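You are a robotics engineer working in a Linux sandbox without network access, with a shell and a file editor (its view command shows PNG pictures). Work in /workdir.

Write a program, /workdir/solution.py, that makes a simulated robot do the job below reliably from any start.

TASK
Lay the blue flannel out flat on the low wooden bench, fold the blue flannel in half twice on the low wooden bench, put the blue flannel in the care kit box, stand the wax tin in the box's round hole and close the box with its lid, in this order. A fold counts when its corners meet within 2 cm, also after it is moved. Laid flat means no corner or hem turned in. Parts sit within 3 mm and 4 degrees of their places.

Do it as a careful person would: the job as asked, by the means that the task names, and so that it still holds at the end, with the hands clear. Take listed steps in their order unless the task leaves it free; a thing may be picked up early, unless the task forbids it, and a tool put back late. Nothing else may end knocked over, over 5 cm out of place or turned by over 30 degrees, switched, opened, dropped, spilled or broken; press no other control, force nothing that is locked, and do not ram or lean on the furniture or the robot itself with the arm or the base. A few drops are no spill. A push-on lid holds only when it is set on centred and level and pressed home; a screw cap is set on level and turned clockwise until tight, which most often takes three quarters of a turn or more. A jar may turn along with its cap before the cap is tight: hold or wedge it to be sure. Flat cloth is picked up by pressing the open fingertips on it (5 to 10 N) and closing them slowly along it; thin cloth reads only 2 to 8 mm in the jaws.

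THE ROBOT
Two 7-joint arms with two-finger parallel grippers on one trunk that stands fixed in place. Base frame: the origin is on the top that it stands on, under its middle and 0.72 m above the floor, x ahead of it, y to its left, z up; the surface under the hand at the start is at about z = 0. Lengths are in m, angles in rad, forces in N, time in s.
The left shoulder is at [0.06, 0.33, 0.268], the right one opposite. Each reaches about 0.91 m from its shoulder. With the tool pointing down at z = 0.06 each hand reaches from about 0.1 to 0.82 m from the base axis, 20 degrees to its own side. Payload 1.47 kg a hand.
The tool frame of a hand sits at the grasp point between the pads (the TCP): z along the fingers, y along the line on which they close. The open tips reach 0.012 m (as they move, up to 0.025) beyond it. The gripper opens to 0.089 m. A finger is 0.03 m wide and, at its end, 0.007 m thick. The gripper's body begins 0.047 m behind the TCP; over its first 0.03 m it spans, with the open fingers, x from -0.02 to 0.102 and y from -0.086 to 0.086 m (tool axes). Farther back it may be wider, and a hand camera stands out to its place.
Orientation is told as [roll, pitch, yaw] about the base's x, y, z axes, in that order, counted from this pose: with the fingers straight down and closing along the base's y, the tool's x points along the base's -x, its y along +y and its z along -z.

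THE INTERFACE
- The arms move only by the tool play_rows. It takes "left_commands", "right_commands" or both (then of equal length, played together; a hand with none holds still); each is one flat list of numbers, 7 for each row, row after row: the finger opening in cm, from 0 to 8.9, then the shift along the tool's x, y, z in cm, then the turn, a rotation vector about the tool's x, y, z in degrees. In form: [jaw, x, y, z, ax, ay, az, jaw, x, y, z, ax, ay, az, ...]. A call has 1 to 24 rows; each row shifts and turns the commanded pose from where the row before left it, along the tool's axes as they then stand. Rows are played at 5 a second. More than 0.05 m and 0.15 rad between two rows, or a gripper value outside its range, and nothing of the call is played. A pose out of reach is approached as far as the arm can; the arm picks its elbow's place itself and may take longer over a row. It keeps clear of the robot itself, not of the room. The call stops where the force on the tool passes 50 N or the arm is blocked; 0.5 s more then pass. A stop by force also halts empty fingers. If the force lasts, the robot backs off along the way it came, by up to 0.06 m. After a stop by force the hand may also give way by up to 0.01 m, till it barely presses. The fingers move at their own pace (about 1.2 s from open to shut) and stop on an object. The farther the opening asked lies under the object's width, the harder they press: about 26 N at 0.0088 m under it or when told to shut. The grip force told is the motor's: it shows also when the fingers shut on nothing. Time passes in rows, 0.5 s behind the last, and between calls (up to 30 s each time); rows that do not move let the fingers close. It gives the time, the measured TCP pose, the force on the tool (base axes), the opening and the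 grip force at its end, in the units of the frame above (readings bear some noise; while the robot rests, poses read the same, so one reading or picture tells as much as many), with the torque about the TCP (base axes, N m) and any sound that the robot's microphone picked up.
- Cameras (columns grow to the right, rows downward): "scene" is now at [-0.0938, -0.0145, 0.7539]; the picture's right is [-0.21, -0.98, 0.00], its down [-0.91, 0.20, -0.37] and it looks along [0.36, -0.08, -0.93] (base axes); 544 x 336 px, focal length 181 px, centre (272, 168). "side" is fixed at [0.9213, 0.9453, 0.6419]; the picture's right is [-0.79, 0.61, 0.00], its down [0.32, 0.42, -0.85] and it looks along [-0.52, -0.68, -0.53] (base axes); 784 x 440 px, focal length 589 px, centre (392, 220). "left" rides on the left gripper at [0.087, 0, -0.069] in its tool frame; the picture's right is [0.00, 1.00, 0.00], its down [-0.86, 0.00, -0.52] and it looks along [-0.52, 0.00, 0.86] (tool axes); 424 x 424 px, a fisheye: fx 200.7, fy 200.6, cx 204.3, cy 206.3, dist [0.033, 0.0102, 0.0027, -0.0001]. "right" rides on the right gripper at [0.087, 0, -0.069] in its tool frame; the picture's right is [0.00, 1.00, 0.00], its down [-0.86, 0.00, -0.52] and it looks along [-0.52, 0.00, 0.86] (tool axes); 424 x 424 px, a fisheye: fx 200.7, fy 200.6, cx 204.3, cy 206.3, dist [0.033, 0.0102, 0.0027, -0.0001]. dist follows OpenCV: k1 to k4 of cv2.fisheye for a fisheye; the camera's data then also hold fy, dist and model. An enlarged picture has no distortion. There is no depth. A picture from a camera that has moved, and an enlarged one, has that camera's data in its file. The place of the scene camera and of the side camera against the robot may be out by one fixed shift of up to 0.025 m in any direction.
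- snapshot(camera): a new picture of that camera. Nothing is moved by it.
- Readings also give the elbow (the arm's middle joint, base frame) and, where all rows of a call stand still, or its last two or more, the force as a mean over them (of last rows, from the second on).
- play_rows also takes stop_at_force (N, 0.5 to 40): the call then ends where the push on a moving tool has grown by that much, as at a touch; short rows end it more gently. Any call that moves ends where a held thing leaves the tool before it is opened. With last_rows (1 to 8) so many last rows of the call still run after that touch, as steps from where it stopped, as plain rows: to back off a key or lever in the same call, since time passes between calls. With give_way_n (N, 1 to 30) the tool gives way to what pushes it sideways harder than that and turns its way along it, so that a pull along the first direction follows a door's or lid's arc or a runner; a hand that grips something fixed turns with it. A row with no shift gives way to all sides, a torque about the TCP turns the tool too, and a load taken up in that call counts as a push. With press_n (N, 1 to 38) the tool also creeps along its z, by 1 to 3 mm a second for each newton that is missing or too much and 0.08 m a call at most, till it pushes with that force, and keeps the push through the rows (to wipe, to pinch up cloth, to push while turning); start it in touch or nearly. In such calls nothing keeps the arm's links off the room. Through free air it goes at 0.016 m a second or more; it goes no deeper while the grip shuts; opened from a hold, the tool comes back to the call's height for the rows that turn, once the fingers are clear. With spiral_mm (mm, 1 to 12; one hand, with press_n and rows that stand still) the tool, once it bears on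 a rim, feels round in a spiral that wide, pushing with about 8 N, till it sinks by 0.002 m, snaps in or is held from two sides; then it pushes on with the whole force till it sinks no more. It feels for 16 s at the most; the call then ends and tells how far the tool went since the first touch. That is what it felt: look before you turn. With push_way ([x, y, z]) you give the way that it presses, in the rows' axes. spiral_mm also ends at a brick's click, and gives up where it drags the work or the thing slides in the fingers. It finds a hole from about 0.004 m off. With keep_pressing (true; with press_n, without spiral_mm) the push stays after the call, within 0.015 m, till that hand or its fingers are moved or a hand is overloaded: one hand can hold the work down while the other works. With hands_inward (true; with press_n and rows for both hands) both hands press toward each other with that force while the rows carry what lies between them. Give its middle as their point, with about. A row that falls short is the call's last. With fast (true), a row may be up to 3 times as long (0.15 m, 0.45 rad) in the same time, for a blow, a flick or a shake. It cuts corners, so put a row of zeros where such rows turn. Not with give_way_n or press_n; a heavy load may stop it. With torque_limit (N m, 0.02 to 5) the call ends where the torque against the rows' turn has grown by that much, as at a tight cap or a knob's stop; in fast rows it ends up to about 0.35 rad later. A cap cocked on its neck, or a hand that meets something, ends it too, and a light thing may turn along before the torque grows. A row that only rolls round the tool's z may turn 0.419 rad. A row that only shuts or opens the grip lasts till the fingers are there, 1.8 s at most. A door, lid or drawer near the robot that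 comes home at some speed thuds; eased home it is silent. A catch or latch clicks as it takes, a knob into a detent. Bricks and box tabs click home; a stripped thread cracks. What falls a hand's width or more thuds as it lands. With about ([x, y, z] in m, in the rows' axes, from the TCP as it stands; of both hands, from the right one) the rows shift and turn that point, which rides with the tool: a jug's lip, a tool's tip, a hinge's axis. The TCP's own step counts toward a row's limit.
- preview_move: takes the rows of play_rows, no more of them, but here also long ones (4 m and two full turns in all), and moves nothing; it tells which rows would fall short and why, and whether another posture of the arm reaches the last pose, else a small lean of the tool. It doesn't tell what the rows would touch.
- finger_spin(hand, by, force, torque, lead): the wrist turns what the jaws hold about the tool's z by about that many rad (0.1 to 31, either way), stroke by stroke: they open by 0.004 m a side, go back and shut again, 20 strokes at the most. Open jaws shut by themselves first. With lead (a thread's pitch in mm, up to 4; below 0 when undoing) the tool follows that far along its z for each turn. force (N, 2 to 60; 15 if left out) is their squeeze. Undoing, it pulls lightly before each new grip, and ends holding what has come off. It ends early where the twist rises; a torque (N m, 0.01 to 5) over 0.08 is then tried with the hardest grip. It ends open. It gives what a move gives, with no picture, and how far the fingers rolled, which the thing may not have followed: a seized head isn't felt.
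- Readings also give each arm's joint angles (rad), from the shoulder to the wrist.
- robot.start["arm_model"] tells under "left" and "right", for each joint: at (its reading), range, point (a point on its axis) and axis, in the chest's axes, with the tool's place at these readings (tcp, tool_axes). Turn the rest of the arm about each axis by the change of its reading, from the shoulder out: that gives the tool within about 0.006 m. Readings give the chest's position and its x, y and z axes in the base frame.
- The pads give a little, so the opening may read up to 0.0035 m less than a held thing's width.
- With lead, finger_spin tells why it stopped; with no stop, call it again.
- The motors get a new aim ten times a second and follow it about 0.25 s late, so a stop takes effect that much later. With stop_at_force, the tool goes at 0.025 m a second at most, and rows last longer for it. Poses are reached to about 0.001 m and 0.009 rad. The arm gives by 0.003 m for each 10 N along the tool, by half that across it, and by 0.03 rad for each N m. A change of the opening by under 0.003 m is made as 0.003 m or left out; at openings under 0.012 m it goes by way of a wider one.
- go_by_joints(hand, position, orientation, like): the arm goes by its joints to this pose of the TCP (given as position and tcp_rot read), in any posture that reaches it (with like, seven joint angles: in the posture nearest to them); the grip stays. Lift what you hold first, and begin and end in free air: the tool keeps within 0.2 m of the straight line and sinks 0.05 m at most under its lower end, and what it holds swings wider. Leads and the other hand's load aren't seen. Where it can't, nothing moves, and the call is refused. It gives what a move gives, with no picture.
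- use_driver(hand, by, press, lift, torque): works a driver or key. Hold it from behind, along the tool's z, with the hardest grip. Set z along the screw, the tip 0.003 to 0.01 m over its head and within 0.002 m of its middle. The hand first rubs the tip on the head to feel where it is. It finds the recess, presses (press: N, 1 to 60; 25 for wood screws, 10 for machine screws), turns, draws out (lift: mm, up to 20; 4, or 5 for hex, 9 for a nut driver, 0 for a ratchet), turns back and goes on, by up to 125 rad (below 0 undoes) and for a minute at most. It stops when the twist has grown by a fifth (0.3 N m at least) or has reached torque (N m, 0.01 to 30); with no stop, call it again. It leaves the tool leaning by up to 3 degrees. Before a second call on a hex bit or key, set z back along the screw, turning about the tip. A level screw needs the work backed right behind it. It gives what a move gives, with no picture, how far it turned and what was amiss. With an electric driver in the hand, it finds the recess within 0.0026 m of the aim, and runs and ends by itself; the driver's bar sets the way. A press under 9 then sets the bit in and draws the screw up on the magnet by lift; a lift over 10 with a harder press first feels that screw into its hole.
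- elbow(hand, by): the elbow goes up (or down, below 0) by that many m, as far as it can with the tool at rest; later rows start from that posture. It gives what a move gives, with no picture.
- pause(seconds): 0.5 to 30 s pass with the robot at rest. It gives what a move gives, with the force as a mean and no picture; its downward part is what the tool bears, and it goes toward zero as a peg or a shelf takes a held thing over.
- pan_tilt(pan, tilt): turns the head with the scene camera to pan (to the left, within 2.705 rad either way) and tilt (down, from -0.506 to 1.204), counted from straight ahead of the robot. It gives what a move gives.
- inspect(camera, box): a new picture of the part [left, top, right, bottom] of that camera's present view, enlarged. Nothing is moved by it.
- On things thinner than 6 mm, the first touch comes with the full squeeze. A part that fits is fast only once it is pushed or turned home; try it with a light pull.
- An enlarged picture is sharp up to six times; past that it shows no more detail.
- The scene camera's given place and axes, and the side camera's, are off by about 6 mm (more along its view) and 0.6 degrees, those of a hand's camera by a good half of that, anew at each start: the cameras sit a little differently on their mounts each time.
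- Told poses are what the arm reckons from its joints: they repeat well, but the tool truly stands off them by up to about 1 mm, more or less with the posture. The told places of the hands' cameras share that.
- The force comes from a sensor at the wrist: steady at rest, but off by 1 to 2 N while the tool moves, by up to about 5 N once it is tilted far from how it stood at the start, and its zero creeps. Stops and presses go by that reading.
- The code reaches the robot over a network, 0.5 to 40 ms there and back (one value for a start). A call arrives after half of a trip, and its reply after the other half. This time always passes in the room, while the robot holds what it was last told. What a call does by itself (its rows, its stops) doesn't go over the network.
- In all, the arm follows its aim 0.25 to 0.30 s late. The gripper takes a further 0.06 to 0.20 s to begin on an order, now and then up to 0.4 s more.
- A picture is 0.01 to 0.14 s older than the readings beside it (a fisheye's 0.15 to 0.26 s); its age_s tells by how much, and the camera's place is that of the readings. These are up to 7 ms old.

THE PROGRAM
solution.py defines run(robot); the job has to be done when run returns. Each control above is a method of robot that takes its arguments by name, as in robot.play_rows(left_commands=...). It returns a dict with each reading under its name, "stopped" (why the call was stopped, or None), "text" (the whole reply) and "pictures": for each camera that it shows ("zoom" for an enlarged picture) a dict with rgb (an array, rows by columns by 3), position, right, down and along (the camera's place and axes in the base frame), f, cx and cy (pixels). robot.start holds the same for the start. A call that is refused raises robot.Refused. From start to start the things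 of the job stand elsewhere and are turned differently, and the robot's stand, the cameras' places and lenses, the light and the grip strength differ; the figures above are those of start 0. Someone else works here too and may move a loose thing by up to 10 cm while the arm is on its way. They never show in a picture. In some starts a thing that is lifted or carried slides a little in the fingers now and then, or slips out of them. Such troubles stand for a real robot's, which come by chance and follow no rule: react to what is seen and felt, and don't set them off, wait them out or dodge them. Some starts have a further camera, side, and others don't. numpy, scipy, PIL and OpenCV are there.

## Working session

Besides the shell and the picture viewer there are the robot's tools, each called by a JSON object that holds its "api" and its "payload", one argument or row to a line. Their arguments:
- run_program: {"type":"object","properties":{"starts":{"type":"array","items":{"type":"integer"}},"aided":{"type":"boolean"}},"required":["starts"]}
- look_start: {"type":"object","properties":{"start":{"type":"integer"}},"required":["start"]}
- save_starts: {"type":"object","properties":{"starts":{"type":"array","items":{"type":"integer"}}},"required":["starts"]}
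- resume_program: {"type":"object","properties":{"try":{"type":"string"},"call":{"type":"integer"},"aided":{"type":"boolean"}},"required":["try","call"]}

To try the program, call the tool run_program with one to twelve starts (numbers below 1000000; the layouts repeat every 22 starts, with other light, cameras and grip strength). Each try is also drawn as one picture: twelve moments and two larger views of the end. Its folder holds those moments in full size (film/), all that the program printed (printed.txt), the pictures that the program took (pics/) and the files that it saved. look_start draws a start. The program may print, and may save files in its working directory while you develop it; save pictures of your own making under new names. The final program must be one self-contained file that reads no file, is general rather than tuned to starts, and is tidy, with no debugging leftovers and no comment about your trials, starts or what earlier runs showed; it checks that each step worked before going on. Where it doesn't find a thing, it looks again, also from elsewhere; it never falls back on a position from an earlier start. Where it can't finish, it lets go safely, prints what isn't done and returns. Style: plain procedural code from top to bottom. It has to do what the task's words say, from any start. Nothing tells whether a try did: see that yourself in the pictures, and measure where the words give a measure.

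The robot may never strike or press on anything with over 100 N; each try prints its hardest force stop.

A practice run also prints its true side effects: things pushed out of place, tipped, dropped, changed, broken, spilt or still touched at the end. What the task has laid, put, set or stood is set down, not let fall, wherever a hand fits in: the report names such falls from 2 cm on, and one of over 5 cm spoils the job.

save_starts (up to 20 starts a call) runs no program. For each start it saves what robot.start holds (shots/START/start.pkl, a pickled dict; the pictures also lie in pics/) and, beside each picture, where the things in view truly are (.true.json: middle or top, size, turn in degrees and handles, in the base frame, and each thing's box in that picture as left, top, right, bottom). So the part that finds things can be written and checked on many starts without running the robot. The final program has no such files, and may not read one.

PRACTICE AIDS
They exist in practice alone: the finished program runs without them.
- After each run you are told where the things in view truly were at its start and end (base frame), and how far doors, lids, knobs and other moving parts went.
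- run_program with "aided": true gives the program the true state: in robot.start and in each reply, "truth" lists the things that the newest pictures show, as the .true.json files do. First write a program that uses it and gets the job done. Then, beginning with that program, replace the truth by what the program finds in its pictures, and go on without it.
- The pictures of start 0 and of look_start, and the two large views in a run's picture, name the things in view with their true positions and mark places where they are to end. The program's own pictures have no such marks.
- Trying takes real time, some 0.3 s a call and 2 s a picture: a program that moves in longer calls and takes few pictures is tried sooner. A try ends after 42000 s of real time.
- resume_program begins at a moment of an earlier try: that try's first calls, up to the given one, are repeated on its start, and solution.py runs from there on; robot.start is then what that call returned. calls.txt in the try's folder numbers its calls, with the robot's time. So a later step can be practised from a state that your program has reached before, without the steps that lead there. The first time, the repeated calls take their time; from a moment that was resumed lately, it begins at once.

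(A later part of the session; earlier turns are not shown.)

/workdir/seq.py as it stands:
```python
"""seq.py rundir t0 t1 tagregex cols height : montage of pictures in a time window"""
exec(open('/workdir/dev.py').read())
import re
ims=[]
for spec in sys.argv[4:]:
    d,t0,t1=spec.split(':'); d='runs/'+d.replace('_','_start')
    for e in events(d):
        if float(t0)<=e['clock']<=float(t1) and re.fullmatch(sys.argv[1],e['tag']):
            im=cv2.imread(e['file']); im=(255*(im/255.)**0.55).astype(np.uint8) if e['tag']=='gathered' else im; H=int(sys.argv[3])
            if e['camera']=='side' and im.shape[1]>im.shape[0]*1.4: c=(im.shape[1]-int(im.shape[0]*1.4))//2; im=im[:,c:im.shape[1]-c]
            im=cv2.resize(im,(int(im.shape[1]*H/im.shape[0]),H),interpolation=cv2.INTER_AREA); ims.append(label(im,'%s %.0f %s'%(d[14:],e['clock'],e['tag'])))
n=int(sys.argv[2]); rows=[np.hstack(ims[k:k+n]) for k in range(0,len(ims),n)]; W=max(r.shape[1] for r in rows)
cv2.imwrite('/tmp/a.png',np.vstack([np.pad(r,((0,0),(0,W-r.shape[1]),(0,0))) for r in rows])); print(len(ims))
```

```bash
cd /workdir; sed -n 20,40p dog.py; python3 dog.py 037 038 039 040 | cut -c1-150 | head -90
```

```text
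        if m:
            oc=np.array(ast.literal_eval(m[2]))
            if lay and float(m[3])>.8:
                for b in bites[-2:]: out.append((b[0],np.sign(b[3]),1000*oc[b[0],2],'%s%s c%d %s along%3.0f across%4.0f w%4.1f z0 %2.0f -> z %2.0f'%(d[5:8],d[14:].rjust(3),*b,1000*oc[b[0],2])))
            bites=[]; lay=False
out.sort(); L=[o[3] for o in out]; n=(len(L)+1)//2
for a,b in zip(L[:n],L[n:]+['']): print(a,' | ',b)
037  6 c0 r along 16 across  12 w 2.7 z0  1 -> z  1  |  040 19 c2 l along  9 across  13 w 4.4 z0  1 -> z  1
038  5 c0 r along 17 across  15 w 2.9 z0  2 -> z  1  |  040 21 c2 l along  8 across  13 w 2.4 z0  1 -> z  1
038 20 c0 r along 14 across  13 w 2.5 z0  1 -> z  1  |  037 10 c2 l along 13 across  16 w 2.7 z0  1 -> z  2
039 15 c0 r along 11 across  13 w 2.3 z0  1 -> z  1  |  038  5 c2 l along 12 across  15 w 2.9 z0  1 -> z  2
040  6 c0 r along 11 across  14 w 2.7 z0  2 -> z  1  |  038 19 c2 l along 11 across  12 w 2.7 z0  1 -> z  2
040 16 c0 r along  8 across  15 w 2.7 z0  1 -> z  1  |  040  3 c2 l along  7 across  12 w 2.9 z0  1 -> z  2
038 12 c0 l along 12 across  14 w 2.9 z0 13 -> z  4  |  039  3 c2 l along  6 across  14 w 2.9 z0  1 -> z  3
039 10 c0 r along  9 across  17 w 2.4 z0  5 -> z 11  |  040 16 c2 l along  9 across  14 w 2.7 z0  1 -> z  3
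037  6 c1 l along 11 across -11 w 2.5 z0  2 -> z  1  |  037  0 c3 r along  5 across -13 w 2.9 z0  3 -> z  1
038 20 c1 l along 12 across -11 w 2.5 z0  2 -> z  1  |  037  1 c3 r along 13 across -15 w 2.6 z0  2 -> z  1
039 10 c1 l along 11 across -15 w 2.7 z0  2 -> z  1  |  038  4 c3 r along 14 across -15 w 2.9 z0  3 -> z  1
040 16 c1 l along  9 across -16 w 2.1 z0  3 -> z  1  |  038  5 c3 r along 14 across -16 w 2.9 z0  3 -> z  1
038  5 c1 l along 12 across -12 w 2.9 z0  2 -> z  2  |  038 13 c3 r along 15 across -15 w 3.2 z0  2 -> z  1
038 21 c1 l along  6 across -11 w 2.4 z0  1 -> z  2  |  038 18 c3 r along 13 across -15 w 4.0 z0  3 -> z  1
039 15 c1 l along 11 across -15 w 2.3 z0  5 -> z 13  |  039  2 c3 r along  8 across -12 w 2.8 z0  1 -> z  1
038 12 c1 r along 15 across  16 w 3.6 z0  1 -> z  1  |  039  3 c3 r along  8 across -13 w 2.9 z0  1 -> z  1
040  6 c1 l along  7 across  14 w 3.2 z0  2 -> z  1  |  039 17 c3 r along 10 across -14 w 2.6 z0  5 -> z  1
037  0 c1 l along 10 across  13 w 2.9 z0  1 -> z  3  |  039 21 c3 r along  8 across -17 w 2.9 z0  3 -> z  1
037  8 c2 l along 13 across -12 w 3.6 z0  1 -> z  1  |  040  2 c3 r along  7 across -14 w 2.8 z0  1 -> z  1
037 11 c2 l along 15 across -13 w 2.5 z0  1 -> z  1  |  040  3 c3 r along  8 across -13 w 2.9 z0  1 -> z  1
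038 20 c2 l along 14 across -11 w 2.5 z0  1 -> z  1  |  040 17 c3 r along  9 across -16 w 2.6 z0  4 -> z  1
039 10 c2 l along  8 across -12 w 2.7 z0  1 -> z  1  |  040 18 c3 r along  9 across -13 w 2.5 z0  2 -> z  1
040 15 c2 l along  9 across -16 w 2.8 z0  1 -> z  1  |  037  5 c3 r along 15 across -16 w 2.9 z0  3 -> z  2
038 18 c2 l along 14 across -12 w 2.5 z0  1 -> z  2  |  037  6 c3 r along 14 across -15 w 2.5 z0  2 -> z  2
037  0 c2 l along 15 across -10 w 8.3 z0  3 -> z  3  |  037 10 c3 r along 12 across -14 w 2.7 z0  2 -> z  2
038 12 c2 l along 10 across -12 w 2.0 z0 16 -> z  3  |  038 14 c3 r along 14 across -13 w 2.3 z0  3 -> z  2
038 13 c2 l along 11 across -10 w 2.0 z0  3 -> z  3  |  039  9 c3 r along  9 across -15 w 2.3 z0  2 -> z  2
037  3 c2 l along 11 across -10 w 1.9 z0  8 -> z  4  |  039 10 c3 r along 10 across -13 w 2.7 z0  1 -> z  2
037  6 c2 l along 14 across -11 w 2.7 z0  1 -> z  6  |  039 18 c3 r along 10 across -12 w 2.8 z0  2 -> z  2
038 17 c2 l along 13 across  -9 w 2.3 z0  4 -> z  8  |  040  9 c3 r along 10 across -16 w 2.9 z0  2 -> z  2
037  7 c2 l along 13 across  -9 w 3.6 z0  3 -> z 10  |  040 19 c3 r along 10 across -14 w 2.7 z0  3 -> z  2
037  1 c2 l along 13 across  16 w 2.6 z0  1 -> z  1  |  037  7 c3 r along 14 across -14 w 2.6 z0  3 -> z  3
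037  4 c2 l along 11 across  15 w 2.3 z0  1 -> z  1  |  037 11 c3 r along 12 across -13 w 2.5 z0  4 -> z  3
037  5 c2 l along 12 across  15 w 2.9 z0  1 -> z  1  |  038 12 c3 r along 15 across -15 w 2.9 z0  2 -> z  3
038  4 c2 l along 10 across  15 w 2.3 z0  1 -> z  1  |  038 21 c3 r along 14 across -16 w 6.5 z0  3 -> z  3
038 14 c2 l along 12 across  14 w 2.3 z0  1 -> z  1  |  039  6 c3 r along  8 across -15 w 2.7 z0  2 -> z  3
038 21 c2 l along 11 across  14 w 2.4 z0  1 -> z  1  |  039 13 c3 r along 11 across -15 w 2.9 z0  3 -> z  3
039  2 c2 l along  9 across  14 w 2.8 z0  1 -> z  1  |  039 19 c3 r along 10 across -14 w 2.3 z0  3 -> z  3
039  6 c2 l along  7 across  13 w 2.7 z0  1 -> z  1  |  040  6 c3 r along  7 across -14 w 2.7 z0  2 -> z  3
039  9 c2 l along  7 across  14 w 2.9 z0  2 -> z  1  |  040 13 c3 r along 10 across -15 w 2.3 z0  2 -> z  3
039 13 c2 l along  7 across  11 w 2.9 z0  1 -> z  1  |  037  0 c3 r along 11 across -16 w 2.9 z0  3 -> z  4
039 16 c2 l along  9 across  14 w 2.7 z0  1 -> z  1  |  040 21 c3 r along  9 across -16 w 2.9 z0  3 -> z  4
039 17 c2 l along  7 across  14 w 2.3 z0  1 -> z  1  |  037  4 c3 r along 14 across -15 w 2.3 z0  3 -> z  6
039 18 c2 l along  8 across  13 w 2.5 z0  1 -> z  1  |  040 10 c3 r along  8 across -14 w 2.7 z0  4 -> z  6
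039 19 c2 l along  9 across  12 w 2.7 z0  1 -> z  1  |  038 19 c3 r along 15 across -14 w 2.7 z0  3 -> z 13
039 21 c2 l along  8 across  13 w 2.4 z0  1 -> z  1  |  040 16 c3 r along  9 across -13 w 2.7 z0  3 -> z 13
040  2 c2 l along  9 across  14 w 2.4 z0  1 -> z  1  |  037  8 c3 r along 16 across -15 w 3.2 z0  4 -> z 14
040  6 c2 l along  8 across  13 w 6.5 z0  1 -> z  1  |  038 20 c3 r along 15 across -14 w 2.5 z0  4 -> z 14
040  9 c2 l along  7 across  15 w 2.9 z0  1 -> z  1  |  039 16 c3 r along 10 across -14 w 2.7 z0  3 -> z 14
040 10 c2 l along 10 across  15 w 2.7 z0  1 -> z  1  |  037  3 c3 r along 15 across -13 w 3.2 z0  3 -> z 17
040 13 c2 l along  6 across  13 w 2.3 z0  1 -> z  1  |  038 17 c3 r along 13 across -18 w 6.3 z0  3 -> z 18
040 17 c2 l along  7 across  15 w 2.3 z0  1 -> z  1  |  038 21 c3 r along 13 across  16 w10.8 z0  1 -> z  1
040 18 c2 l along  8 across  13 w 2.5 z0  1 -> z  1  |  040 15 c3 r along  9 across  16 w 2.1 z0  5 -> z 15
```

```bash
cd /workdir; for s in 6 13; do awk -v a=$([ $s = 6 ] && echo 309 || echo 159) -v b=$([ $s = 6 ] && echo 353 || echo 202) '{t=substr($0,2,6)+0} /^\[/ && t>=a && t<=b' runs/040_start$s/log.txt | grep -E "seen|twist|gathered|bite|true|shape|torque" | cut -c1-8,15-215 | sed -E 's/ q \[.*//'; done; python3 seq.py "zoom|gathered|fold pinched|fold top|fold landed" 6 230 040_6:309:353 040_13:159:202
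```

```text
[ 310.4  shape share 1.005 [0.2886 0.2919 0.2929 0.2962] rect 0.298 0.302 gap 0.0051
[ 310.4  seen 0 true [[0.479, -0.103, 0.001], [0.647, 0.137, 0.001], [0.408, 0.302, 0.003], [0.239, 0.062, 0.001]] 1.0 0.007
[ 322.1  twist {'left': np.float64(-0.1663550578371566), 'right': np.float64(-0.03812764107597552)}
[ 323.5  twist {'left': np.float64(-0.04171471673112347), 'right': np.float64(-0.00824218152875723)}
[ 333.5  bite left [ 0.5241  0.2087  0.0014 -2.175   0.0021  0.0119  0.    ] F [-0.8, 0.2, 6.7] w 0.0045 2.9
[ 333.5  bite right [ 0.3713 -0.0146  0.0014 -2.174  -0.0005  0.0028  0.    ] F [-0.7, -0.5, 7.9] w 0.0032 2.3
[ 333.5  gathered left [ 0.5241  0.2087  0.0014 -2.175   0.0021  0.0119  0.    ] F [-0.8, 0.2, 6.7] w 0.0045 2.9
[ 333.5  torque [0.04, 0.01, -0.01]
[ 333.5  gathered right [ 0.3713 -0.0146  0.0014 -2.174  -0.0005  0.0028  0.    ] F [-0.7, -0.5, 7.9] w 0.0032 2.3
[ 333.5  torque [-0.09, -0.03, 0.0]
[ 333.5  fold pinched true [[0.458, -0.094, 0.001], [0.634, 0.143, 0.001], [0.427, 0.295, 0.002], [0.25, 0.06, 0.001]] 0.022 0.9
[ 337.9  bite left [ 0.4205  0.3136  0.1513 -2.427   0.0033  0.0069  0.    ] F [0.1, -0.2, 0.4] w 0.0025 23.0
[ 337.9  bite right [ 0.2147  0.1369  0.15   -2.435   0.0015  0.0013  0.    ] F [0.1, 0.0, 0.3] w 0.0027 3.0
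[ 337.9  fold top true [[0.199, 0.129, 0.033], [0.427, 0.313, 0.019], [0.436, 0.327, 0.021], [0.209, 0.14, 0.003]] 0.165 0.09
[ 341.5  fold landed true [[0.261, 0.058, 0.002], [0.476, 0.26, 0.003], [0.487, 0.269, 0.007], [0.251, 0.09, 0.001]] 0.023 0.52
[ 351.9  shape share 0.539 [0.1465 0.1591 0.3007 0.3021] rect 0.163 0.312 gap 0.0042
[ 351.9  seen None true [[0.261, 0.058, 0.002], [0.476, 0.26, 0.003], [0.487, 0.269, 0.007], [0.251, 0.091, 0.001]] 0.54 0.015
[ 160.2  shape share 1.016 [0.2907 0.2923 0.2944 0.2995] rect 0.299 0.305 gap 0.0059
[ 160.2  seen 0 true [[0.321, -0.057, 0.001], [0.529, 0.151, 0.002], [0.326, 0.358, 0.001], [0.114, 0.152, 0.001]] 1.0 0.007
[ 172.1  twist {'left': np.float64(-0.021198291894787648), 'right': np.float64(0.07782050411606381)}
[ 173.4  twist {'left': np.float64(-0.007056157528562995), 'right': np.float64(-0.042408511513214744)}
[ 183.6  bite left [ 0.4208  0.2503  0.004  -2.354  -0.0078  0.0021  0.    ] F [-1.2, 0.0, 7.0] w 0.0032 9.0
[ 183.6  bite right [ 0.2266  0.0583  0.0012 -2.358   0.0021 -0.0021  0.    ] F [-0.1, -0.9, 6.5] w 0.0029 8.1
[ 183.6  gathered left [ 0.4208  0.2503  0.004  -2.354  -0.0078  0.0021  0.    ] F [-1.2, 0.0, 7.0] w 0.0032 9.0
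[ 183.6  torque [0.02, 0.06, -0.01]
[ 183.6  gathered right [ 0.2266  0.0583  0.0012 -2.358   0.0021 -0.0021  0.    ] F [-0.1, -0.9, 6.5] w 0.0029 8.1
[ 183.6  torque [-0.04, 0.0, 0.02]
[ 183.6  fold pinched true [[0.309, -0.045, 0.001], [0.519, 0.163, 0.002], [0.355, 0.341, 0.001], [0.134, 0.147, 0.001]] 0.018 0.88
[ 188.4  bite left [ 0.6315  0.0419  0.1505 -2.485   0.0062 -0.0015  0.    ] F [0.0, -0.1, 0.1] w 0.0032 8.6
[ 188.4  bite right [ 0.4156 -0.1249  0.1501 -2.489  -0.0046  0.0028  0.    ] F [-0.2, 0.1, -0.4] w 0.0029 8.0
[ 188.4  fold top true [[0.411, -0.138, 0.016], [0.651, 0.028, 0.023], [0.647, 0.049, 0.032], [0.411, -0.128, 0.019]] 0.164 0.1
[ 191.8  fold landed true [[0.363, -0.073, 0.008], [0.596, 0.108, 0.004], [0.593, 0.125, 0.003], [0.367, -0.067, 0.005]] 0.023 0.5
[ 200.9  shape share 0.527 [0.1394 0.15   0.2952 0.2998] rect 0.152 0.308 gap 0.0121
[ 200.9  seen None true [[0.363, -0.073, 0.008], [0.596, 0.107, 0.004], [0.593, 0.124, 0.003], [0.367, -0.067, 0.005]] 0.52 0.016
12
```

View /tmp/a.png

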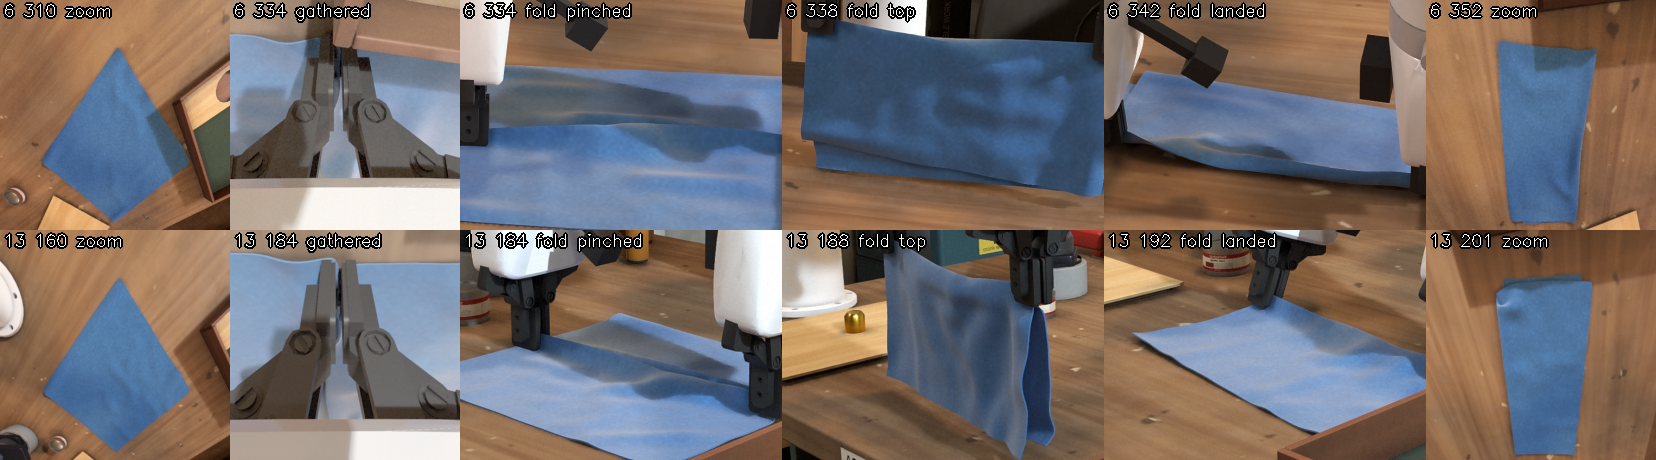

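```bash
cd /workdir && ls && wc -l src/*.py && cat build.py && cat src/e7.py
```

```text
build.py
bz.py
cfeat.py
cfit.py
corners028.pkl
cornerset.py
cornv.py
cpair.py
cs.py
curl.py
cview.py
cz.py
dev.py
dog.py
ed.py
f2err.py
flatf.py
folderr.py
foldf.py
g2.py
geo.py
gripv.py
heapv.py
inhand.py
j.py
lab.sh
lay.py
lidh.py
m.py
mkresume.py
mock.py
ov.py
pairf.py
phase.py
pics
raw.py
runs
second.py
seq.py
shear.py
shots
sides.py
solution.py
src
src_027
src_028
src_029
src_032
src_033
src_037
src_038
src_039
src_040
st.sh
start0
strokez.py
t_fold.py
teasev.py
tinf.py
tinh.py
tipd.py
tipe.py
tipf.py
tipg.py
tools_ov.py
tops.py
v
zoomg.py
    90 src/base.py
   574 src/clothact.py
   197 src/clothvis.py
   118 src/devlog.py
    45 src/e1.py
    30 src/e2.py
   108 src/e3.py
    20 src/e4.py
   155 src/e5.py
    92 src/e6.py
    26 src/e7.py
   130 src/find.py
    24 src/head.py
    28 src/l1.py
    44 src/l2.py
    34 src/l3.py
    86 src/l4.py
    73 src/l5.py
   310 src/motion.py
   149 src/plan.py
   213 src/rigid.py
   176 src/rigidact.py
    10 src/state.py
   125 src/vis.py
  2857 total
import sys,pickle,ast
main=sys.argv[1]; starts=[int(a) for a in sys.argv[2:]]
import os
parts=['head','devlog','vis','clothvis','motion','rigid','plan','find','clothact','rigidact']+(['state'] if main[0]=='l' else [])+[main]
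s='\n'.join(open(f'/workdir/src/{p}.py').read() for p in parts)
s=s.replace('XORDER',str([pickle.load(open(f'/workdir/shots/{i}/start.pkl','rb'))['left_position'] for i in starts]))
s=s.replace('XVAR',os.environ.get('VAR','{}'))
ast.parse(s); open('/workdir/solution.py','w').write(s)

ORDER = XORDER

def run(robot):
    ROBOT.update(robot.start, robot=robot)
    k = int(np.argmin(np.linalg.norm(np.array(ORDER) - robot.start["left_position"], axis=1)))
    V.update({"limit": 400, "go on": 0, "tries": 5, "bias1": 0.0, "tip": 0.55, "bias2": 0.0, "thick": 0.0019, "tease": 0.07, "lead": 12, "strokes": 1,
              "under": (0, 0.035)[k % 2], "draw": (0.004, 0.008)[k // 2 % 2],
              "bites": [[(0.007, 7), (0.007, 11), (0.012, 14), (0, 14)], [(0, 11), (0.007, 11), (0.012, 14), (0, 14)], [(0.007, 11), (0.012, 14), (0, 14), (0.007, 7)]][k // 4]})
    V.update(XVAR)
    log(k, V); print("k", k)
    failed = False
    for part in (survey, pack_flannel, lambda: persist(place_tin, "tin"), lambda: failed or persist(place_lid, "lid")):
        try:
            part()
        except Trouble as e:
            note_trouble(e); free_hands(); failed = True; V["tries"] = 2
            if part is pack_flannel and not V.get("go on"): break
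        except Exception:
            log(traceback.format_exc()); STAT.append(traceback.format_exc()[-150:])
            free_hands(); break
        STAT.append("@%.0f\n" % ROBOT["clock"])
        if ROBOT["clock"] > V["limit"] + 20: break
    travel({})
    log("STAT", *STAT)
    print("real", round(time.time() - T0))
```

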